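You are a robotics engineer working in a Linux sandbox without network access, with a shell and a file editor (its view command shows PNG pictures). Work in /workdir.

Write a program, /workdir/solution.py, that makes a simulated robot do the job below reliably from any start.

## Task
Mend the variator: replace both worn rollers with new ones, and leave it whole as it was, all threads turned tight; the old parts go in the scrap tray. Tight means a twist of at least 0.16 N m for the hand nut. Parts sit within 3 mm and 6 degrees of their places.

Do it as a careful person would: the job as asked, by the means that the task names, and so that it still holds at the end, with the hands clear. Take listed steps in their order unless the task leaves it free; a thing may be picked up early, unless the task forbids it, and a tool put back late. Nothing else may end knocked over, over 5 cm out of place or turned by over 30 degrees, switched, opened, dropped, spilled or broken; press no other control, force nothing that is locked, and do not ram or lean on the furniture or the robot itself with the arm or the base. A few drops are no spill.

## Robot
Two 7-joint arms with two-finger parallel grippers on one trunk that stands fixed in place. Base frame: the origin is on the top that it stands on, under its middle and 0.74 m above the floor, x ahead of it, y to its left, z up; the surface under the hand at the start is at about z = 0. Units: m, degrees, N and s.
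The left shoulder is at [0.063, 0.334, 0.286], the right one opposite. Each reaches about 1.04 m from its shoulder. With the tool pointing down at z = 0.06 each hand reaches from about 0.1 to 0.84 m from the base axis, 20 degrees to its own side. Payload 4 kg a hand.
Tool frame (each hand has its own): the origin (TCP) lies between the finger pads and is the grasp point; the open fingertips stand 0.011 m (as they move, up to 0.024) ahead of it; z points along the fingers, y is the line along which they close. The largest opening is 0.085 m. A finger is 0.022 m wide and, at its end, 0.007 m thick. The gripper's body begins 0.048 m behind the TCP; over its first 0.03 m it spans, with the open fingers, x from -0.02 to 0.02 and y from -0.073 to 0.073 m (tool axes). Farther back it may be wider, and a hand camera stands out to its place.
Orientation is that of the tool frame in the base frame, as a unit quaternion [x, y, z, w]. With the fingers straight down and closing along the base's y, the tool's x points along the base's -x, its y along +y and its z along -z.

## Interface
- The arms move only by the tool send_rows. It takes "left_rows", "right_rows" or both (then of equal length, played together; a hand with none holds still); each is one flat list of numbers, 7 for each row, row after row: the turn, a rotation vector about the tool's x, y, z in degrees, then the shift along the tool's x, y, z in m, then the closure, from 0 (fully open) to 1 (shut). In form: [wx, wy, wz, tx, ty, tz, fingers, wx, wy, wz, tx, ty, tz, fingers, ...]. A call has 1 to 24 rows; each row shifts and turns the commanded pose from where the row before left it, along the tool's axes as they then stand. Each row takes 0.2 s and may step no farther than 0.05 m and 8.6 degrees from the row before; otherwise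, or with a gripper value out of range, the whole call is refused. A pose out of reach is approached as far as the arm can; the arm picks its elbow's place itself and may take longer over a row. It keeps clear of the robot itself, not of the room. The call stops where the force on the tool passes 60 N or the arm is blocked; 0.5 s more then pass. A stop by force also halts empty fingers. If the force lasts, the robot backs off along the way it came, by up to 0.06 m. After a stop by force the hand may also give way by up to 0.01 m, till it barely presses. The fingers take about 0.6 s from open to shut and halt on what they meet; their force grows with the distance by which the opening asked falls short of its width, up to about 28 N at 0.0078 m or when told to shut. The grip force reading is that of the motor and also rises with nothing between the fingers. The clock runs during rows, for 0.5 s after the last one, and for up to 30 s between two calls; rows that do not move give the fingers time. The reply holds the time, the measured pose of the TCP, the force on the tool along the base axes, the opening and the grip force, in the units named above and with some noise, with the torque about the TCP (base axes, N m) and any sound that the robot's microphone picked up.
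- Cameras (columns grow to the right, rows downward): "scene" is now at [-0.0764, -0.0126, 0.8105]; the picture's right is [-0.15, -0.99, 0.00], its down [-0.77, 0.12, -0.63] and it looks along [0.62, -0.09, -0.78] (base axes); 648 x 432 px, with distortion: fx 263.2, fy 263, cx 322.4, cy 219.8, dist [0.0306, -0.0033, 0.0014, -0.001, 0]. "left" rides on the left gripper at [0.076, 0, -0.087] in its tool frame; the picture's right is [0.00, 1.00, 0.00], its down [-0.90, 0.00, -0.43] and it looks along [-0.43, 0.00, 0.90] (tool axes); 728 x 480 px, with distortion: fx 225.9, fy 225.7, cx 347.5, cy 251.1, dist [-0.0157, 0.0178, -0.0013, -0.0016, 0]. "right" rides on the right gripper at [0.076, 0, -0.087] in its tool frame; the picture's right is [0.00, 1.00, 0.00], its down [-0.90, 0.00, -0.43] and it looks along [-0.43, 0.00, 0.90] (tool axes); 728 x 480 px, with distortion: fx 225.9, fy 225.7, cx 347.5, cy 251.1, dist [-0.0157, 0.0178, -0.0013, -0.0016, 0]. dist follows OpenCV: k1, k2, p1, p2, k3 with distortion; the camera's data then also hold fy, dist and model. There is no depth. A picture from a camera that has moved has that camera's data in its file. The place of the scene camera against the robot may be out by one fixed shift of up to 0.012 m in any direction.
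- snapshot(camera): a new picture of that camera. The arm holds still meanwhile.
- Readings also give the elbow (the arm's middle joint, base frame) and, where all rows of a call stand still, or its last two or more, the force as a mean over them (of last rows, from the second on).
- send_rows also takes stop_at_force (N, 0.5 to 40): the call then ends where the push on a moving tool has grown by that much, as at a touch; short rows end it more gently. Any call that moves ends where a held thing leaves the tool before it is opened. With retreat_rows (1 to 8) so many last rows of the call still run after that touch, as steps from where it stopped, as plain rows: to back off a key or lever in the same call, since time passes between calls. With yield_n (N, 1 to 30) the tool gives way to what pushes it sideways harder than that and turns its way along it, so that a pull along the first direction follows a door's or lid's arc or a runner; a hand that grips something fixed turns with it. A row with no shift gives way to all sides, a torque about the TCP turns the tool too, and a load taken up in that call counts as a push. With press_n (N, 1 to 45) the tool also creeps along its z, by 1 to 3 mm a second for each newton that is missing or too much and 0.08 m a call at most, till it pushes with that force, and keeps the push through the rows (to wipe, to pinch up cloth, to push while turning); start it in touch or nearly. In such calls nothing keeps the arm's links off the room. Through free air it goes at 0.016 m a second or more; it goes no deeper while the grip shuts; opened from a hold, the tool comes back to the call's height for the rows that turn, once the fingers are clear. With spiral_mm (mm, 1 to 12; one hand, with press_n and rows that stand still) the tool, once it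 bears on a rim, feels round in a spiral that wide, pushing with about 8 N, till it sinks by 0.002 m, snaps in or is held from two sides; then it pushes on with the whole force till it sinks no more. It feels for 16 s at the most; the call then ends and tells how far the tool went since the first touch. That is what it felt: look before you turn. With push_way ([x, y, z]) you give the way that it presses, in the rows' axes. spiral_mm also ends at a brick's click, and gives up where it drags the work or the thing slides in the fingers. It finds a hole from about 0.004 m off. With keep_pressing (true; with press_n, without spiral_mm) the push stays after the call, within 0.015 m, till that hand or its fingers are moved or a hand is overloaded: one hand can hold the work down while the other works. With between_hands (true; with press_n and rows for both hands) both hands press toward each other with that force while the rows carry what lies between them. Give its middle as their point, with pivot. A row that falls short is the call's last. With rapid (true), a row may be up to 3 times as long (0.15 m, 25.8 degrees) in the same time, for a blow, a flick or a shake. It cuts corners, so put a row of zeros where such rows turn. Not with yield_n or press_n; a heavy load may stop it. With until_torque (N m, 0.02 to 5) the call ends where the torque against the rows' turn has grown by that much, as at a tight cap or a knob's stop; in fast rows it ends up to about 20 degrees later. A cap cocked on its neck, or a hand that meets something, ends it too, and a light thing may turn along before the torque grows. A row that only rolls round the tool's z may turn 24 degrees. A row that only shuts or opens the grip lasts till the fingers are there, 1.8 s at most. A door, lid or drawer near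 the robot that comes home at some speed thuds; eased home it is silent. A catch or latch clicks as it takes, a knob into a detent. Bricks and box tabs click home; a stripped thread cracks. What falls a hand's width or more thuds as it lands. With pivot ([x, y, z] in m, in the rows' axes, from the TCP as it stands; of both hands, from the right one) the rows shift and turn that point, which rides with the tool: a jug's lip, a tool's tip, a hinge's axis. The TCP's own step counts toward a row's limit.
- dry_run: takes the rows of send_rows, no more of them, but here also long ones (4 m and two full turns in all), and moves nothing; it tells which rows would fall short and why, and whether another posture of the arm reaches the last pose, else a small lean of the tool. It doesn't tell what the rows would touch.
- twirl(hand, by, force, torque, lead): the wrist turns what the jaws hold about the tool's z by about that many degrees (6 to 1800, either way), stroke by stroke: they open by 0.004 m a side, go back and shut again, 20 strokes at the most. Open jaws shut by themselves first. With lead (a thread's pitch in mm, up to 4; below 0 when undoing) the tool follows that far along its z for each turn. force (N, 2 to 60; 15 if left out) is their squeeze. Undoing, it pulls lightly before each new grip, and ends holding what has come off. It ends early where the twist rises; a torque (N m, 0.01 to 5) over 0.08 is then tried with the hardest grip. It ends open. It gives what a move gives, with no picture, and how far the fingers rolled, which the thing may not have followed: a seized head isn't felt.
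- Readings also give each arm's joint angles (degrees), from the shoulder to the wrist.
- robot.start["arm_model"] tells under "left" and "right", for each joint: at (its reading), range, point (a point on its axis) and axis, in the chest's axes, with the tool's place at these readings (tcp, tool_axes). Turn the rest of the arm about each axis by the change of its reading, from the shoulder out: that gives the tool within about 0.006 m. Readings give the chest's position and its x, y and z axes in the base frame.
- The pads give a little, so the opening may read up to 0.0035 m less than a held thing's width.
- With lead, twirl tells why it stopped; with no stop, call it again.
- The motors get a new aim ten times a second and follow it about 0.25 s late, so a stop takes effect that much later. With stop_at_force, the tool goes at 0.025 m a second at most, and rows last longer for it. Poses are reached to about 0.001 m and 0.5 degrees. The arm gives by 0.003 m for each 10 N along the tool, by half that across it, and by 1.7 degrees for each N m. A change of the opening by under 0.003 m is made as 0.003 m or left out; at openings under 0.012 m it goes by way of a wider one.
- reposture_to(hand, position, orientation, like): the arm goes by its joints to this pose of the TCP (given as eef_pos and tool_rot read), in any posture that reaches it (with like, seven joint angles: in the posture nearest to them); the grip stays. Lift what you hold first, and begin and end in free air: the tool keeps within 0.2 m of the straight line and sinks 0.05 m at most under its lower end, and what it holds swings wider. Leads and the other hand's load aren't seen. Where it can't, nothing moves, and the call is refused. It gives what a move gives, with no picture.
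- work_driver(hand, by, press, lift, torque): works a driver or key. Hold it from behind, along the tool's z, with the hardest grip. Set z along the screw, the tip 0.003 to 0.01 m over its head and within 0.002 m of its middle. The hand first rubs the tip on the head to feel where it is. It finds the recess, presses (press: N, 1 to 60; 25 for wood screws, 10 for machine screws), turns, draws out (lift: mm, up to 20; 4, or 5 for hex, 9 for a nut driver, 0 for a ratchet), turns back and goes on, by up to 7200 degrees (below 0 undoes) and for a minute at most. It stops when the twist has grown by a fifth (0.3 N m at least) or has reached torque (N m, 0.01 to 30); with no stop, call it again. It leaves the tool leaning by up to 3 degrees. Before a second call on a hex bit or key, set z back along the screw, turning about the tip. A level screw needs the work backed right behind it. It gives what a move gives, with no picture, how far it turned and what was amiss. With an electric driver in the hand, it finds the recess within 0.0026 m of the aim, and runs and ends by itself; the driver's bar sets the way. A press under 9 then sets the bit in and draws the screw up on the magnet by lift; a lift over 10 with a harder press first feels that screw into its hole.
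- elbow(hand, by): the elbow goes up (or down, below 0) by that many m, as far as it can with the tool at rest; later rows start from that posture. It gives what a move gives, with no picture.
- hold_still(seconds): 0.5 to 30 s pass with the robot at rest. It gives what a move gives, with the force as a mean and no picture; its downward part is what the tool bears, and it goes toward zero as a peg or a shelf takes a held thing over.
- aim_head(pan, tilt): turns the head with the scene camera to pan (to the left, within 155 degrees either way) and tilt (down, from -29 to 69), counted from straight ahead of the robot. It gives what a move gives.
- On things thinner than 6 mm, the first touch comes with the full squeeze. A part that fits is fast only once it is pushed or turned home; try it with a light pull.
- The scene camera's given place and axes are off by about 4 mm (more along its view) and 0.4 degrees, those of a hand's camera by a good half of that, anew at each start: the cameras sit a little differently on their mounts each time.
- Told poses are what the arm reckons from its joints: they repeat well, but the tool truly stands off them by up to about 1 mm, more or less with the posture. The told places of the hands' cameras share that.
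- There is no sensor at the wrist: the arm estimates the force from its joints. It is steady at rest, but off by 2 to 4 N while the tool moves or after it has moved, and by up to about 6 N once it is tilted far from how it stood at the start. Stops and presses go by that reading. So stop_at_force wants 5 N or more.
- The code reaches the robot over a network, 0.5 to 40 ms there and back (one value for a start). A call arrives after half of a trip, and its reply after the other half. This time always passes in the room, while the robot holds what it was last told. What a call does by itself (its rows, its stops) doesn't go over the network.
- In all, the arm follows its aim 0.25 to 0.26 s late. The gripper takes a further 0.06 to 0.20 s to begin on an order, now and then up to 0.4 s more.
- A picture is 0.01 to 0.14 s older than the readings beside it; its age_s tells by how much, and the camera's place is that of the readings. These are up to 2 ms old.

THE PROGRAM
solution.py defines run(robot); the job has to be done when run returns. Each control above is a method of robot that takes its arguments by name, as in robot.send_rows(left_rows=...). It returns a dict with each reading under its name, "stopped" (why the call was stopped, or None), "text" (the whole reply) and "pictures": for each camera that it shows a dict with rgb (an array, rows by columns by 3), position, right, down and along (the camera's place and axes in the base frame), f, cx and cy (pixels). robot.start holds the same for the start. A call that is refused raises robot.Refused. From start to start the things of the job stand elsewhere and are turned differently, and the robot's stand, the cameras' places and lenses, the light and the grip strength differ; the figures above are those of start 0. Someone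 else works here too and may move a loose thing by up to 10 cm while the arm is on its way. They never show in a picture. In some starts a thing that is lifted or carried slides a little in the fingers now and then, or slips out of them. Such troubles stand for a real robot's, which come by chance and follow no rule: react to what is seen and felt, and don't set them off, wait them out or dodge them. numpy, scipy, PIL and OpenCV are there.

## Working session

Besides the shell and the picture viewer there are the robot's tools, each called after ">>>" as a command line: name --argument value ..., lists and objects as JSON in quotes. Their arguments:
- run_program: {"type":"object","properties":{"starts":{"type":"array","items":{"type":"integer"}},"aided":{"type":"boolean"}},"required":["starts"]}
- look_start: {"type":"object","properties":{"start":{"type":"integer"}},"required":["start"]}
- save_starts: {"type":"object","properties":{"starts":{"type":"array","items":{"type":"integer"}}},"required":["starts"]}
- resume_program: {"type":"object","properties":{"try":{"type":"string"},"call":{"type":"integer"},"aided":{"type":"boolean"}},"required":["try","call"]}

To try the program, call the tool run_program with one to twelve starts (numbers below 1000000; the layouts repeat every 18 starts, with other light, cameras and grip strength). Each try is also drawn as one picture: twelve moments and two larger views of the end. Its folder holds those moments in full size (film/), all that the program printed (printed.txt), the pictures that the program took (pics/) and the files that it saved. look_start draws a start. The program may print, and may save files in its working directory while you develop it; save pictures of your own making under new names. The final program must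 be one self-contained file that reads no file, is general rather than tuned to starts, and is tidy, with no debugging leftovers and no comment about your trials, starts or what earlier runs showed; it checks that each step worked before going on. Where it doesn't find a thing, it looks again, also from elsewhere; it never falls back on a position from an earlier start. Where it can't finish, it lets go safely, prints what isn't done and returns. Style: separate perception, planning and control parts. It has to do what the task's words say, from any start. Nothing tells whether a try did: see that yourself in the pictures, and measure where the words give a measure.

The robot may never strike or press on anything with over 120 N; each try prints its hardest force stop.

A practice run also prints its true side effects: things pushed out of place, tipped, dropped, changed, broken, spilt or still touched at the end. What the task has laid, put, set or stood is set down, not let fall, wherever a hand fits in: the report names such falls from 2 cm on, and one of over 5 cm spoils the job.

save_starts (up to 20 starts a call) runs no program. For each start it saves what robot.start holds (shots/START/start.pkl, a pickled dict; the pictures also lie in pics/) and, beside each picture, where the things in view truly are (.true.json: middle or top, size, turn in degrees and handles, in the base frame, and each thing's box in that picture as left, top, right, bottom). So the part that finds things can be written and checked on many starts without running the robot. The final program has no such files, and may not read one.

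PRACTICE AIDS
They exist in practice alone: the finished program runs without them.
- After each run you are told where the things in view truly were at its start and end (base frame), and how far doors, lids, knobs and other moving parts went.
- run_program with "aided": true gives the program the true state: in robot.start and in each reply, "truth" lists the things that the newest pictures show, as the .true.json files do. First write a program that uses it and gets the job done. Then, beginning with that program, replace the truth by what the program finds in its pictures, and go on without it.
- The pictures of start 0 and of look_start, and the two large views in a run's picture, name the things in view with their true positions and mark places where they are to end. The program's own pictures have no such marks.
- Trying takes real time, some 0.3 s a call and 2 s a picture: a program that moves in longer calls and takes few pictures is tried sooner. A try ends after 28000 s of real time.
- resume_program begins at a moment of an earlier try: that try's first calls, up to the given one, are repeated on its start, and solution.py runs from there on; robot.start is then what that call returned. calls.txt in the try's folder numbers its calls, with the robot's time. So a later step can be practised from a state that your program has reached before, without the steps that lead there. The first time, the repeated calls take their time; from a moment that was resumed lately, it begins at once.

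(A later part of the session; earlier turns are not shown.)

```bash
cd /workdir; cat src/a_model.py src/b_view.py
```

```text
"""Mend the variator: take it apart, swap the worn rollers for new ones, and build it up again.

The right hand does the work and sees with its own camera. The file has five parts: what the
hand and the parts look like, perception, planning, control, and the job itself.
Units are metres and degrees, in the robot's base frame unless stated otherwise.
"""
import functools
import itertools
import math
from dataclasses import dataclass

import cv2
import numpy as np
from scipy.optimize import least_squares
from scipy.spatial.transform import Rotation as Rot

# ======================================================================================
# Models of the hand and of the parts
# ======================================================================================

UP = np.array([0.0, 0.0, 1.0])
FULL_GAP = 0.0851
CAMERA_AHEAD = 0.076        # the hand camera's place along the tool's x ...
CAMERA_ABOVE = 0.087        # ... and behind the TCP
BOARD_Z = 0.009


class Failure(Exception):
    """A step of the job could not be done."""


def at(xy, z):
    return np.array([xy[0], xy[1], z], float)


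def heading(degrees):
    return np.array([math.cos(math.radians(degrees)), math.sin(math.radians(degrees)), 0.0])


def bearing(vector):
    return math.degrees(math.atan2(vector[1], vector[0]))


def wrap(degrees, period=360.0):
    return (degrees + period / 2) % period - period / 2


def apart(a, b):
    """Distance as seen from above."""
    return math.hypot(a[0] - b[0], a[1] - b[1])


def turn(axis, degrees):
    return Rot.from_euler(axis, degrees, degrees=True).as_matrix()


@dataclass
class Pose:
    """Place and axes of a body."""
    p: np.ndarray
    R: np.ndarray

    def __call__(self, points):
        return np.asarray(points) @ self.R.T + self.p

    def __mul__(self, other):
        return Pose(self(other.p), self.R @ other.R)

    def inverse(self):
        return Pose(-self.R.T @ self.p, self.R.T)

    @property
    def axis(self):
        return self.R[:, 2]

    @property
    def spin(self):
        return bearing(self.R[:, 0])

    @property
    def tilt(self):
        """Angle between the body's axis and the vertical, either way up."""
        return math.degrees(math.acos(min(1.0, abs(self.R[2, 2]))))


def upright(p, spin=0.0):
    return Pose(np.array(p, float), turn('z', spin))


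def lying(p, axis_bearing):
    return Pose(np.array(p, float), turn('z', axis_bearing) @ turn('y', 90))


def tool_axes(yaw, lean=0.0):
    """Fingers down; the camera on the side that bears yaw + 180; a lean above 0 lifts the camera."""
    return turn('z', yaw) @ turn('y', 180 + lean)


@dataclass
class Tool:
    """A pose of the TCP. The yaw is not wrapped: it follows the wrist joint."""
    p: np.ndarray
    yaw: float
    lean: float = 0.0

    @property
    def pose(self):
        return Pose(self.p, tool_axes(self.yaw, self.lean))

    def raised(self, by):
        return Tool(self.p + by * UP, self.yaw, self.lean)

    def at_height(self, z):
        return Tool(at(self.p, z), self.yaw, self.lean)

    def toward(self, other, share):
        return Tool(self.p + share * (other.p - self.p), self.yaw + share * (other.yaw - self.yaw),
                    self.lean + share * (other.lean - self.lean))


def tip_reach(gap):
    """How far the fingertips stand ahead of the TCP."""
    return 0.024 - 0.013 * (gap / FULL_GAP) ** 2.4


def hand_blocks(gap):
    """The fingers and the palm, each as two rectangles (x0, x1, y0, y1, z) in the tool frame."""
    tip, half = tip_reach(gap), gap / 2
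    finger = [(0.011, half, half + 0.007, tip), (0.011, half, half + 0.008, tip - 0.022),
              (0.013, half, half + 0.020, tip - 0.038), (0.019, half + 0.001, half + 0.029, tip - 0.050),
              (0.020, 0.008, 0.062 + 0.13 * gap, -0.070)]
    blocks = []
    for side in (1, -1):
        sections = [(-x, x, side * y0, side * y1, z) for x, y0, y1, z in finger]
        blocks += list(zip(sections, sections[1:]))
    return blocks + [((-0.020, 0.020, -0.035, 0.035, -0.051), (-0.038, 0.038, -0.045, 0.045, -0.085))]


ARM_BLOCKS = [((-0.047, 0.047, -0.047, 0.047, -0.085), (-0.047, 0.047, -0.047, 0.047, -0.35)),
              ((0.045, 0.100, -0.048, 0.048, -0.078), (0.045, 0.100, -0.048, 0.048, -0.16))]


def corners(*rectangles):
    return np.array([(x, y, z) for x0, x1, y0, y1, z in rectangles for x in (x0, x1) for y in (y0, y1)])


def revolve(*rings, count=48):
    """Points on circles (radius, height) about the z axis."""
    a = np.linspace(0, 2 * math.pi, count, endpoint=False)
    return np.vstack([np.c_[r * np.cos(a), r * np.sin(a), np.full(count, z)] for r, z in rings])


@dataclass(eq=False)
class Part:
    """A round part. Its origin is the middle of its underside; that of a roller is its very middle."""
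    name: str
    colour: str
    rings: list             # (radius, height) of the circles that make its outline; the last is the upper rim
    marks: list             # further circles that show as edges
    height: float           # of its top over the origin
    width: float = 0.0      # where the fingers take it
    grip: float = 0.0       # height of the TCP over the origin then
    seat: float = 0.0       # height of the origin in the whole variator
    middle: float = 0.0     # height of its very middle over the origin, for one that can roll

    def __post_init__(self):
        self.radius, self.rim = self.rings[-1]
        self.outline = revolve(*self.rings, count=96 if self.radius > 0.03 else 32)
        self.shapes = [(self.outline, self.colour)] + [(revolve(mark), '') for mark in self.marks]


NUT = Part('hand nut', 'red', [(0.0175, 0.0016), (0.01765, 0.0175)], [(0.0177, 0.0173), (0.0068, 0.0176)],
           0.018, width=0.036, grip=0.0245, seat=0.143, middle=0.009)
WASHER = Part('washer', 'steel', [(0.0168, 0.0057)], [(0.0098, 0.0058)], 0.006, width=0.034, grip=0.0235, seat=0.137)
COVER = Part('dust cover', 'yellow', [(0.072, 0.0), (0.072, 0.030)], [], 0.041, width=0.028, grip=0.054, seat=0.096)
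PLATE = Part('ramp plate', 'black', [(0.0621, 0.0019)], [], 0.0245, width=0.030, grip=0.0365, seat=0.100)
PULLEY = Part('sliding pulley', '', [(0.0697, 0.0363)], [(0.067, 0.0365), (0.0257, 0.0295)], 0.046, seat=0.066)
SPINDLE = Part('spindle', '', [(0.005, 0.0155)], [(0.0083, 0.0003)], 0.015, seat=0.140)
NEW_ROLLER = Part('new roller', 'green', [(0.0114, -0.009), (0.0114, 0.009)], [], 0.0115, width=0.018)
WORN_ROLLER = Part('worn roller', 'brown', [(0.011, -0.009), (0.011, 0.009)], [], 0.0115, width=0.018)
ROLLERS = (NEW_ROLLER, WORN_ROLLER)

SPINDLE_TOP = SPINDLE.seat + SPINDLE.height
THREAD_PITCH = 0.002
STAND_HALF = 0.070
STAND_TOP = 0.022
CHANNELS = 6
ROLLER_CIRCLE = 0.0385      # the rollers' distance from the spindle ...
ROLLER_Z = 0.093            # ... and their height in the pulley
WALL_Z = 0.094              # top of the channels' walls ...
WALL_SIDE = 0.0115          # ... and their distance from a channel's middle
POST_CIRCLE = 0.061         # the pulley's three guide posts ...
POST_Z = 0.112              # ... and their top
SHOE_CIRCLE = 0.056         # the ramp plate's guide shoes, in its own frame
SHOE_Z = 0.012
TRAY_FLOOR = 0.004          # over what the tray stands on


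@dataclass
class Box:
    """A rectangular thing. Its origin is the middle of its underside."""
    colour: str
    half: np.ndarray
    height: float
    rounding: float         # radius of its corners ...
    taper: float = 0.0      # ... and by how much it is smaller below

    def __post_init__(self):
        arcs = revolve((self.rounding - self.taper, 0), (self.rounding, self.height), count=16) @ turn('z', 11.25)
        self.shapes = [(arcs + np.sign(arcs) * at(self.half - self.rounding, 0), self.colour)]

    def beyond(self, points):
        """How far points, in the box's own frame, lie outside it as seen from above; below 0 inside."""
        return (np.abs(points[..., :2]) - self.half).max(-1)


BOARD = Box('board', np.array([0.350, 0.165]), BOARD_Z, 0.001)
TRAY = Box('yellow', np.array([0.055, 0.050]), 0.030, 0.006, 0.0013)


# ======================================================================================
# Perception
# ======================================================================================

BOARD_COLOUR = np.array([1.28, 1.0, 0.63])


class View:
    """One picture with its camera model, a mask of the hand, and colour classes."""

    def __init__(self, picture, gap=None, tool=None, mount=np.zeros(6), gain=np.ones(3)):
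        self.rgb = picture['rgb']
        self.smooth = cv2.GaussianBlur(self.rgb.astype(np.float32), (0, 0), 0.7)
        self.told = Pose(np.array(picture['position'], float),
                         np.array([picture['right'], picture['down'], picture['along']], float).T)
        self.focal = np.array([picture['f'], picture.get('fy', picture['f'])])
        self.centre = np.array([picture['cx'], picture['cy']])
        self.dist = np.array(picture.get('dist', np.zeros(5)), float)
        self.gap, self.tool = gap, tool
        self.adjust(mount, gain)

    def place(self, mount):
        """Correct the told place of the camera by a shift and a turn in its own axes."""
        self.camera = self.told * Pose(mount[:3], Rot.from_rotvec(mount[3:]).as_matrix())

    def adjust(self, mount, gain):
        self.place(mount)
        self.gain, self.masks = gain, {}
        self.clear = np.ones(self.rgb.shape[:2], np.float32)
        if self.tool is not None:
            for block in hand_blocks(self.gap):
                self.hide(self.tool(corners(*block)), 2)

    def hide(self, points, margin):
        """Leave a convex body out of the picture, with a margin in pixels."""
        hull = cv2.convexHull(self.project(points, True).astype(np.int32))
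        cv2.fillConvexPoly(self.clear, hull, 0)
        cv2.polylines(self.clear, [hull], True, 0, 2 * margin + 1)
        self.masks = {}

    def project(self, points, far_out=False):
        """Pixels of points. Points well outside the field of view go to (-999, -999)."""
        c = (np.asarray(points) - self.camera.p) @ self.camera.R
        depth = np.maximum(c[..., 2], 1e-3)
        x, y = c[..., 0] / depth, c[..., 1] / depth
        k1, k2, p1, p2, k3 = self.dist
        r2 = np.minimum(x * x + y * y, 4.5)
        k = 1 + r2 * (k1 + r2 * (k2 + r2 * k3))
        uv = np.stack([x * k + 2 * p1 * x * y + p2 * (r2 + 2 * x * x),
                       y * k + 2 * p2 * x * y + p1 * (r2 + 2 * y * y)], -1) * self.focal + self.centre
        return uv if far_out else np.where(((r2 < 4.5) & (c[..., 2] > 1e-3))[..., None], uv, -999.0)

    def on_level(self, uv, z):
        """Where the rays of these pixels meet the level z."""
        plain = cv2.undistortPoints(((np.reshape(uv, (-1, 1, 2)) - self.centre) / self.focal), np.eye(3), self.dist)
        rays = np.c_[plain.reshape(-1, 2), np.ones(len(plain))] @ self.camera.R.T
        return self.camera.p + rays * ((z - self.camera.p[2]) / np.minimum(rays[:, 2], -1e-3))[:, None]

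    def read(self, image, uv):
        """Values of an image at pixels of any array shape; zero outside the picture."""
        flat = np.reshape(uv, (-1, uv.shape[-2], 2)).astype(np.float32)
        return cv2.remap(image, flat, None, cv2.INTER_LINEAR).reshape(uv.shape[:-1] + image.shape[2:])

    def share(self, colour, points):
        """The share of the visible ones among these points that have a colour; 0 if few are visible."""
        uv = self.project(points)
        seen = self.read(self.clear, uv).sum(-1)
        return self.read(self.mask(colour), uv).sum(-1) / np.maximum(seen, 0.2 * uv.shape[-2])

    def mask(self, colour):
        if colour not in self.masks:
            red, green, blue = cv2.split(self.smooth * self.gain.astype(np.float32) + 2)
            r, b = red / green, blue / green
            glare = self.smooth > 238
            rule = {'red': lambda: (r > 1.9) & (red > 30) | glare[..., 0] & (r > 1.25) & (b > 0.78),
                    'green': lambda: (r < 0.85) & (b < 0.95) & (green > 14),
                    'brown': lambda: (r > 1.5) & (r < 2.6) & (b < 0.8) & (red > 25),
                    'yellow': lambda: (r > 1.0) & (r < 1.7) & (b < 0.52) & (red > 40) | glare[..., 1] & (b < 0.85),
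                    'board': lambda: (r > 1.12) & (r < 1.45) & (b > 0.52) & (b < 0.675) & (red > 40),
                    'steel': lambda: (r > 0.85) & (r < 1.3) & (b > 0.76) & (b < 1.3),
                    'black': lambda: (r > 0.8) & (r < 1.35) & (b > 0.8) & (b < 1.4) & (green < 130),
                    'blue': lambda: (r < 0.85) & (b > 1.15)}[colour]
            self.masks[colour] = rule().astype(np.float32) * self.clear
        return self.masks[colour]

    def blobs(self, colour, z, least):
        """Place on the level z and area of each patch of a colour that is larger than `least` square metres."""
        mask = cv2.morphologyEx(self.mask(colour).astype(np.uint8), cv2.MORPH_OPEN, np.ones((2, 2), np.uint8))
        _, _, stats, middles = cv2.connectedComponentsWithStats(mask)
        found = []
        for pixels, uv in zip(stats[1:, cv2.CC_STAT_AREA], middles[1:]):
            if pixels >= 12:
                p = self.on_level(uv, z)[0]
                sight = p - self.camera.p
                area = pixels * (sight @ self.camera.axis) ** 3 / np.linalg.norm(sight) / self.focal[0] ** 2
                if area > least:
                    found.append((p, area))
        return found


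class Grid:
    """A square of cells on a level plane."""

    def __init__(self, middle, half, cell):
        self.cell, self.count = cell, 2 * int(half / cell) + 1
        self.origin = np.array(middle[:2]) - cell * (self.count // 2)

    def points(self, z):
        steps = np.arange(self.count) * self.cell
        x, y = np.meshgrid(self.origin[0] + steps, self.origin[1] + steps)
        return np.stack([x, y, np.full_like(x, z)], -1)

    def index(self, points):
        return np.rint((np.asarray(points)[..., :2] - self.origin) / self.cell).astype(np.int32)

    def peak(self, score):
        _, best, _, where = cv2.minMaxLoc(score)
        return self.origin + self.cell * np.array(where), best


def correlate(image, kernel):
    return cv2.filter2D(image.astype(np.float32), -1, kernel.astype(np.float32), borderType=cv2.BORDER_CONSTANT)


def spot_round(view, part, base, middle, half):
    """Look in a square for an upright part at the height `base`: its rim, filled with its colour."""
    cell = max(part.radius / 30, half / 200, 0.001)
    grid = Grid(middle, half + part.radius, cell)
    uv = view.project(grid.points(base + part.rim))
    top, clear = view.read(view.smooth, uv), view.read(view.clear, uv)
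    inner = cv2.erode(clear, np.ones((3, 3)))
    gx, gy = cv2.Sobel(top, -1, 1, 0), cv2.Sobel(top, -1, 0, 1)
    weight = inner / ((gx * gx + gy * gy).sum(2) + 45.0 ** 2)
    steps = np.arange(-int(part.radius / cell) - 2, int(part.radius / cell) + 3) * cell
    x, y = np.meshgrid(steps, steps)
    r, angle = np.hypot(x, y), np.arctan2(y, x)
    ring = np.exp(-((r - part.radius) / cell) ** 2)
    edge = (correlate((gx * gx - gy * gy).sum(2) * weight, ring * np.cos(2 * angle))
            + correlate(2 * (gx * gy).sum(2) * weight, ring * np.sin(2 * angle)))
    score = np.maximum(edge, 0) / np.maximum(correlate(inner, ring), 0.55 * ring.sum())
    if part.colour:
        face = (r > 0.62 * part.radius) & (r < 0.92 * part.radius)
        fill = correlate(view.read(view.mask(part.colour), uv), face)
        score *= fill / np.maximum(correlate(clear, face), 0.5 * face.sum())
    xy, best = grid.peak(score)
    return upright(at(xy, base)), best


def spot_box(views, box, base, middle, half):
    """Look in a square for a box at the height `base`: its colour inside its upper edge, and not outside."""
    cell, size = math.sqrt(box.half.max()) / 65, float(np.linalg.norm(box.half))
    grid = Grid(middle, half + size, cell)
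    coloured = seen = 0
    for view in views:
        uv = view.project(grid.points(base + 0.6 * box.height))
        coloured, seen = coloured + view.read(view.mask(box.colour), uv), seen + view.read(view.clear, uv)
    evidence = (2 * coloured - seen) / np.maximum(seen, 1)
    spots = Grid((0, 0), size + 6 * cell, cell).points(0)
    found = []
    for spin in np.arange(-90, 90, math.degrees(2.5 * cell / size)):
        beyond = box.beyond(spots @ turn('z', spin))
        scores = [sign * correlate(evidence, band) / np.maximum(correlate(np.minimum(seen, 1), band), 0.45 * band.sum())
                  for sign, band in ((1, (beyond < 0) & (beyond > -5 * cell)), (-1, (beyond > cell) & (beyond < 5 * cell)))]
        xy, score = grid.peak((scores[0] + scores[1]) / 2)
        found.append((upright(at(xy, base), spin), score))
    return max(found, key=lambda f: f[1])


def silhouette(view, pose, shape):
    """Evenly spread points of a convex shape (in its own frame) on its outline, and their normals."""
    uv = view.project(pose(shape), True)
    hull = cv2.convexHull(uv.astype(np.float32), returnPoints=False)[:, 0]
    hull = np.r_[hull, hull[0]]
    run = np.r_[0, np.cumsum(np.linalg.norm(np.diff(uv[hull], axis=0), axis=1))]
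    spots = np.linspace(0, run[-1], int(np.clip(run[-1] / 2.5, 24, 160)), endpoint=False)
    points = np.stack([np.interp(spots, run, shape[hull, k]) for k in range(3)], -1)
    along = np.diff(uv[hull], axis=0)[np.searchsorted(run, spots, 'right') - 1]
    normals = np.c_[along[:, 1], -along[:, 0]] / np.linalg.norm(along, axis=1)[:, None]
    return points, normals


def trace_outline(view, pose, shape, colour, window):
    """Match a shape's outline with edges no farther than `window` pixels from it.

    Gives the outline's points that have an edge, their normals, the edges' pixels, and the
    number of points that were free to be seen (at least two fifths of all).
    """
    points, normals = silhouette(view, pose, shape)
    uv = view.project(pose(points))
    steps = np.arange(-window - 2, window + 2.01, 0.25)
    line = uv[:, None] + steps[None, :, None] * normals[:, None]
    values, clear = view.read(view.smooth, line), view.read(view.clear, line)
    contrast = np.linalg.norm(values[:, 12:-4] - values[:, 4:-12], axis=2)
    merit = contrast * np.exp(-0.5 * (steps[8:-8] / window) ** 2) * (np.minimum(clear[:, :-16], clear[:, 16:]) > 0.5)
    if colour:
        inside = view.read(view.mask(colour), line)
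        merit = merit * (0.05 + inside[:, :-16] * (1.2 - inside[:, 16:]))
    crest = np.zeros(contrast.shape, bool)
    crest[:, 1:-1] = (contrast[:, 1:-1] >= contrast[:, :-2]) & (contrast[:, 1:-1] > contrast[:, 2:])
    merit = merit * crest
    rows, best = np.arange(len(uv)), np.clip(merit.argmax(1), 1, merit.shape[1] - 2)
    a, b, c = (contrast[rows, best + k] for k in (-1, 0, 1))
    offsets = steps[8:-8][best] + 0.125 * (a - c) / np.minimum(a - 2 * b + c, -1e-6)
    good = (merit[rows, best] > 4) & (b > 8)
    free = max((clear[:, len(steps) // 2] > 0.5).sum(), 0.4 * len(uv))
    return points[good], normals[good], (uv + offsets[:, None] * normals)[good], free


def misfit(view, pose, trace):
    points, normals, edges, _ = trace
    return ((view.project(pose(points), True) - edges) * normals).sum(1)


def fit_pose(views, part, guess, slack, windows=(7, 4, 2), frame=np.eye(3)):
    """Fit a part to its edges in the views.

    `slack` tells how far the pose may be from the guess: three shifts and three turns, along
    the axes of `frame`. Gives the pose and the share of the outline that lies on an edge.
    """
    scale = np.r_[slack[:3], np.radians(slack[3:])]

    def posed(x):
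        step = x * scale
        return Pose(guess.p + frame @ step[:3], Rot.from_rotvec(frame @ step[3:]).as_matrix() @ guess.R)

    def residuals(x):
        pose = posed(x)
        return np.concatenate([misfit(view, pose, trace) for view, trace in traces])

    x = np.zeros(6)
    for window in windows:
        shapes = part.shapes if window <= 4 else part.shapes[:1]
        traces = [(view, trace_outline(view, posed(x), *shape, window)) for view in views for shape in shapes]
        r = residuals(x)
        if len(r) < 8:
            return guess, 0.0
        slopes = np.stack([(residuals(x + 1e-3 * e) - r) * 1e3 for e in np.eye(6)], -1)
        step = np.zeros(6)
        for softness in np.geomspace(window, 0.2 * window, 6):
            weights = 1 / (1 + ((r + slopes @ step) / softness) ** 2) ** 2
            step = -np.linalg.solve(slopes.T @ (weights[:, None] * slopes) + np.eye(6), slopes.T @ (weights * r) + x)
        x = x + step
    return posed(x), float((np.abs(residuals(x)) < 1.0).sum() / sum(trace[3] for _, trace in traces))
```

```bash
cd /workdir; cat src/c_find.py
```

```text
def fit_flat(view, part, base, middle, half):
    """The best pose of an upright part at the height `base` within a square, and how well it fits."""
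    guess, score = spot_round(view, part, base, middle, half)
    if score < 0.25:
        return guess, 0.0
    return fit_pose([view], part, guess, [0.003, 0.003, 0.0003, 0.2, 0.2, 0.01], (7, 4, 2) if part.colour else (3, 2, 2))


def find_seated(view, part, middle, half):
    """The pose of a part that sits on the spindle, within a square, or None."""
    pose, quality = fit_flat(view, part, part.seat, middle, half)
    return pose if quality > 0.5 else None


def sits_at(view, part, seated):
    """Whether a view shows a part in this pose on the spindle."""
    if part is PLATE:
        return view.share('black', seated(revolve((0.033, 0.012), (0.045, 0.008)))) > 0.5 and plate_spin(view, seated) is not None
    pose, quality = fit_pose([view], part, seated, [0.0015, 0.0015, 0.0015, 1, 1, 0.01], (5, 3, 2))
    colour = view.share(part.colour, pose(revolve((0.8 * part.radius, part.rim))))
    log('is_on', part.name, pose, quality, colour)  # DEV
    return quality > 0.5 and colour > 0.4 and apart(pose.p, seated.p) < 0.003 and abs(pose.p[2] - seated.p[2]) < 0.0035


def find_spindle(view, near):
    """The spindle's place, from its tip and shoulder, given that of a part that sits round it."""
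    guess = upright(at(near, SPINDLE.seat))
    pose, quality = fit_pose([view], SPINDLE, guess, [0.001, 0.001, 0.0001, 0.01, 0.01, 0.01], (3, 2, 2))
    return (pose if quality > 0.4 else guess).p[:2]


def find_variator(views, middle, half):
    """The place of the whole variator, by its cover with the nut on top, or None."""
    best, place = 0.2, None
    for view in views:
        cover, score = spot_round(view, COVER, COVER.seat, middle, half)
        nut = view.share('red', upright(at(cover.p, NUT.seat))(revolve((0.004, 0.012), (0.013, 0.018))))
        if score > best and nut > 0.2:
            best, place = score, cover.p[:2]
    return place


def calibrate_camera(views, near):
    """Find how the hand camera sits on its mount, from views of the variator from several sides.

    Gives the correction of the mount and the variator's place, or None if the views disagree.
    """
    traces = []
    for view in views:
        guess, _ = spot_round(view, COVER, COVER.seat, near, 0.04)
        pose, quality = fit_pose([view], COVER, guess, [0.004, 0.004, 0.005, 1, 1, 0.01], (9, 5, 3, 2))
        if quality > 0.5:
            traces.append((view, COVER, trace_outline(view, pose, COVER.outline, COVER.colour, 2)))
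    if len(traces) < 3:
        return None
    views = [view for view, _, _ in traces]
    scale = np.r_[[0.003] * 3, np.radians([0.25] * 3), 0.05, 0.05]

    def seated(part, x):
        return upright(at(near + x[6:] * scale[6:], part.seat))

    def residuals(x):
        for view in views:
            view.place(x[:6] * scale[:6])
        return np.concatenate([misfit(view, seated(part, x), trace) for view, part, trace in traces] + [x])

    x = np.zeros(8)
    for window in (3, 2, 2):
        x = least_squares(residuals, x, loss='soft_l1', f_scale=0.4, max_nfev=12).x
        residuals(x)
        traces = [(view, part, trace_outline(view, seated(part, x), part.outline, part.colour, window))
                  for view in views for part in (COVER, NUT)]
    for view, part, trace in traces:
        if part is COVER and (np.abs(misfit(view, seated(part, x), trace)) < 1.0).sum() < 0.5 * trace[3]:
            return None
    return x[:6] * scale[:6], seated(COVER, x).p[:2]


def colour_gain(view, centre):
    """Gains that give the board round the variator its usual colour."""
    uv = view.project(upright(at(centre, BOARD_Z))(revolve((0.12, 0), (0.14, 0), (0.16, 0), count=90)))
    colours = view.read(view.smooth, uv)[view.read(view.clear, uv) > 0.5] + 2
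    colours = colours / colours[:, 1:2]
    woody = colours[(colours[:, 0] > 1.1) & (colours[:, 0] < 1.5) & (colours[:, 2] > 0.5) & (colours[:, 2] < 0.74)]
    return BOARD_COLOUR / np.median(woody, axis=0) if len(woody) > 20 else np.ones(3)


@dataclass
class Board:
    """The work board: its pose, the cells with small rails on it, and the side where the leaflet stands."""
    pose: Pose
    rails: np.ndarray
    leaflet: np.ndarray

    def beyond(self, points):
        return BOARD.beyond(self.pose.inverse()(points))

    def toward_leaflet(self, points):
        """How far points lie past the board's edge on the leaflet's side."""
        if not self.leaflet.any():
            return np.full(np.shape(points)[:-1], -1.0)
        return self.pose.inverse()(points) @ self.leaflet - BOARD.half @ np.abs(self.leaflet[:2])

    def level(self, point):
        return BOARD_Z if self.beyond(at(point, 0)) < 0 else 0.0


def find_board(views, centre):
    """The board that the variator stands on, or None. The first view has to be one from above."""
    guess, score = spot_box(views, BOARD, 0.0, centre, 0.3)
    log('board score', score)  # DEV
    if score < 0.4:
        return None
    pose, _ = fit_pose(views, BOARD, guess, [0.01, 0.01, 0.0001, 0.01, 0.01, 2], (14, 10, 7, 4, 2))
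    board, view = Board(pose, np.zeros((0, 3)), np.zeros(3)), views[0]
    cells = Grid(pose.p, 0.45, 0.002).points(BOARD_Z)
    uv, outside = view.project(cells), board.beyond(cells)
    grey = np.log(view.read(view.smooth, uv).sum(2) + 10)
    wood = cv2.erode(view.read(view.mask('board'), uv), np.ones((3, 3)))
    lines = cv2.morphologyEx(grey, cv2.MORPH_BLACKHAT, np.ones((5, 5), np.uint8))
    board.rails = cells[(lines > 0.13) & (cv2.dilate(wood, np.ones((5, 5))) > 0.5) & (outside < -0.01)]
    paper = np.zeros(outside.shape, bool)
    for view in views:
        uv = view.project(cells)
        green = view.read(view.smooth, uv)[..., 1]
        usual = np.median(green[(view.read(view.mask('board'), uv) > 0.5) & (outside < 0)])
        paper |= (view.read(view.mask('steel'), uv) > 0.5) & (green > usual)
    paper = pose.inverse()(cells[paper & (outside > 0) & (outside < 0.055)])
    sides = [(k, sign) for k in (0, 1) for sign in (1, -1)]
    counts = [(sign * paper[:, k] > BOARD.half[k]).sum() for k, sign in sides]
    log('paper', counts)  # DEV
    if max(counts) > 100:
        k, sign = sides[int(np.argmax(counts))]
        board.leaflet[k] = sign
    return board


def find_tray(view, board, middle, half):
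    """The pose of the scrap tray's underside within a square, or None."""
    guess, score = spot_box([view], TRAY, BOARD_Z, middle, half)
    if score < 0.55 or board.beyond(guess.p) > 0.1 or board.toward_leaflet(guess.p) > 0:
        return None
    guesses = [upright(at(guess.p, board.level(guess.p)), guess.spin + a) for a in (0, 90)]
    fits = [fit_pose([view], TRAY, guess, [0.008, 0.008, 0.0005, 0.2, 0.2, 8], (14, 8, 4, 3, 2)) for guess in guesses]
    pose, quality = max(fits, key=lambda fit: fit[1])
    log('tray score', score, quality)  # DEV
    return pose if quality > 0.45 else None


def fit_rolling(view, part, place, level):
    """The pose of a roller or the nut that lies or stands on `level` near a place, and how well it fits."""
    toward = bearing(view.camera.p - place)
    guesses = [lying(at(place, level + part.radius) - part.middle * heading(toward + a), toward + a) for a in range(-75, 90, 30)]
    if part in ROLLERS:
        guesses.append(upright(at(place, level + part.width / 2)))
    slack = [0.004, 0.004, 0.0005, 1.5, 1.5, 15] if level <= BOARD_Z + 0.001 else [0.004, 0.004, 0.004, 8, 8, 15]
    fits = [fit_pose([view], part, guess, slack, (6, 4, 3, 2)) for guess in guesses]
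    if part is NEW_ROLLER:
        fits = [(pose, quality * brass_agrees(view, pose)) for pose, quality in fits]
    return max(fits, key=lambda fit: fit[1])


def brass_agrees(view, pose):
    """How well the picture shows a new roller's brass core where the pose puts it, and nowhere else."""
    toward = view.camera.p - pose.p
    toward /= np.linalg.norm(toward)
    facing = toward @ pose.axis
    side = revolve((0.0114, -0.005), (0.0114, 0.0), (0.0114, 0.005), count=24)
    side = side[(side * [1, 1, 0]) @ pose.R.T @ toward > 0.0114 * 0.6 * math.sqrt(1 - facing ** 2)]
    green = view.share('green', pose(side)) if abs(facing) < 0.9 else 1.0
    core = revolve((0.002, math.copysign(0.009, facing)), (0.005, math.copysign(0.009, facing)), count=12)
    brass = 1 - view.share('green', pose(core)) if abs(facing) > 0.35 else 1.0
    return 0.3 + 0.7 * green * brass


def fit_blobs(view, part, ground, middle, half):
    """For each patch of a part's colour within a square: the best pose of such a part on the ground, and its merit."""
    def borne(point, level):
        inner, outer = ground(point + revolve((0.002, 0), (0.007, 0), count=12)).reshape(2, -1).max(1)
        return max(inner, outer) == level and (inner == level or level > BOARD_Z + 0.001)

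    camera, around, found = view.camera.p, revolve((0.008, 0), count=8), []
    for place, _ in view.blobs(part.colour, BOARD_Z + part.radius, 7e-5):
        sight = (place - camera) / (place[2] - camera[2])
        levels = np.unique(ground(place + np.outer(np.arange(-0.01, 0.16, 0.002), sight)[:, None] + around))
        fits = []
        for level in levels[levels < min(0.15, camera[2] - 0.06)]:
            rest = camera + (level + part.radius - camera[2]) * sight
            if (ground(rest + around) == level).any() and np.abs(rest[:2] - middle[:2]).max() < half:
                pose, merit = fit_rolling(view, part, rest, float(level))
                fits += [(pose, merit)] if borne(pose((0, 0, part.middle)), level) else []
        found += sorted(fits, key=lambda fit: fit[1])[-1:]
    return found


def fit_tilted(view, part, ground, middle, half):
    """Poses, with their merits, of a round part that leans on something or lies on top of it."""
    levels = [level for level in (0.005, 0.015, 0.03, 0.05, 0.075, 0.1, 0.126, 0.14, 0.155) if level < view.camera.p[2] - 0.08]
    spotted = sorted((spot_round(view, part, level, middle, half) for level in levels), key=lambda spot: -spot[1])
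    windows = (16, 11, 7, 4, 3, 2) if part.radius > 0.03 else (7, 5, 4, 3, 2)
    fits = [fit_pose([view], part, guess, [0.008, 0.008, 0.01, 8, 8, 0.01], windows) for guess, score in spotted[:4] if score > 0.1]
    return [(pose, quality - 0.1) for pose, quality in fits
            if abs((pose(part.outline)[:, 2] - ground(pose(part.outline))).min()) < 0.03]


def find_loose(view, part, ground, middle, half):
    """Poses of the parts of a kind that lie about within a square. `ground` gives the height under points."""
    if part in ROLLERS:
        least = 0.25 if part is NEW_ROLLER else 0.5     # nothing else is green, but much is brown
        fits = fit_blobs(view, part, ground, middle, half)
        log('blobs', part.name, fits)  # DEV
        return [pose for pose, merit in fits if merit > least]
    fits = []
    for level in (BOARD_Z, 0.0):
        pose, quality = fit_flat(view, part, level, middle, half)
        if abs(ground(pose.p) - level) < 0.001:
            if quality > 0.75:
                return [pose]
            fits.append((pose, quality))
    fits += fit_tilted(view, part, ground, middle, half)
    if part is NUT:
        fits += fit_blobs(view, part, ground, middle, half)
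    log('loose', part.name, fits)  # DEV
    return [pose for pose, merit in sorted(fits, key=lambda fit: fit[1])[-1:] if merit > 0.5]


def pulley_spin(view, centre):
    """The bearing of one of the open pulley's channels, by the tops of their walls."""
    spins = np.arange(-30, 30, 0.25)
    along, across = np.meshgrid(np.linspace(0.034, 0.062, 12), [-0.002, 0, 0.002])
    walls = np.array([np.stack([along, across + side * WALL_SIDE, np.full_like(along, WALL_Z)], -1) @ turn('z', 60 * k).T
                      for k in range(CHANNELS) for side in (1, -1)])
    uv = view.project(np.array([upright(at(centre, 0), spin)(walls) for spin in spins]))
    grey = (view.read(view.smooth, uv).sum(-1) * view.read(view.clear, uv).min(-2, keepdims=True)).mean(-1)
    ridge = np.sqrt(np.abs(grey[..., 1] - grey[..., 0])) + np.sqrt(np.abs(grey[..., 1] - grey[..., 2]))
    score = ridge.mean(1)
    return float(spins[np.argmax(sum(np.roll(score, k) for k in range(-3, 4)))])


def channel_pose(centre, angle):
    """The pose of a roller in the channel of this bearing."""
    return lying(at(centre, ROLLER_Z) + ROLLER_CIRCLE * heading(angle), angle + 90)


def channel_content(view, centre, angle):
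    """The kind of roller that lies properly in a channel, between its walls, or None."""
    roller = upright(channel_pose(centre, angle).p, angle)
    back = roller([(x, y, 0.007) for x in np.linspace(-0.006, 0.006, 5) for y in np.linspace(-0.006, 0.006, 5)])
    walls = [roller([(x, y, 0.001) for x in np.linspace(-0.006, 0.006, 5)]) for y in (-0.0125, 0.0125)]
    for part in ROLLERS:
        if view.share(part.colour, back) > 0.6 and max(view.share(part.colour, wall) for wall in walls) < 0.5:
            return part
    return None


def plate_spin(view, pose):
    """The bearing of one of the ramp plate's three pairs of white shoes, or None."""
    spins = np.arange(-60, 60, 0.25)
    along, across = np.meshgrid(SHOE_CIRCLE + np.linspace(-0.003, 0.003, 4), [-0.0095, -0.005, 0.005, 0.0095])
    pair = np.stack([along, across, np.full_like(along, SHOE_Z)], -1)
    level = Pose(pose.p, pose.R @ turn('z', -pose.spin))
    uv = view.project(level(np.array([[pair @ turn('z', spin + 120 * k).T for k in range(3)] for spin in spins])))
    grey = np.log(view.read(view.smooth, uv)[..., 1].mean(-1) + 10)
    seen = view.read(view.clear, uv).min((-1, -2))
    score = ((np.minimum(grey[..., 1], grey[..., 2]) - (grey[..., 0] + grey[..., 3]) / 2) * seen).clip(0).sum(1)
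    best = int(np.argmax(score))
    if score[best] < 0.35:
        return None
    near = np.arange(best - 10, best + 11)
    weights = (score[near % len(spins)] - 0.5 * score[best]).clip(0)
    return float(spins[0] + 0.25 * (near @ weights) / weights.sum())


def fit_held(view, part, guess):
    """The pose of a part between the fingers, where it may have slid or tipped, or None."""
    tipping = 0.01 if part in ROLLERS else 5.0 if part.radius > 0.03 else 2.0
    slack = [0.003, 0.0015, 0.003, 0.4, tipping, 0.01]
    best, merit = None, 0.45
    for slide in ([0, 0, 0], [0, 0, 0.004], [0.004, 0, 0], [-0.004, 0, 0], [0, 0, 0.008]):
        start = Pose(guess.p + view.tool.R @ slide, guess.R)
        pose, quality = fit_pose([view], part, start, slack, (8, 4, 3, 2), view.tool.R)
        if quality > merit:
            best, merit = pose, quality + 0.05
        if merit > 0.85:
            break
    spin = plate_spin(view, best) if part is PLATE and best is not None else None
    return best if spin is None else Pose(best.p, best.R @ turn('z', wrap(spin - 30 - best.spin, 120)))


def scrap_in_tray(view, tray):
    """Rough poses of the worn rollers in the tray; two that touch make one patch of double size."""
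    found = []
    for place, area in view.blobs('brown', tray.p[2] + TRAY_FLOOR + WORN_ROLLER.radius, 1.2e-4):
        if TRAY.beyond(tray.inverse()(place)) < -0.006:
            log('scrap area', area * 1e6)  # DEV
            found += [lying(place + shift * heading(tray.spin), tray.spin) for shift in ((0,) if area < 5.8e-4 else (-0.01, 0.01))]
    return found
```

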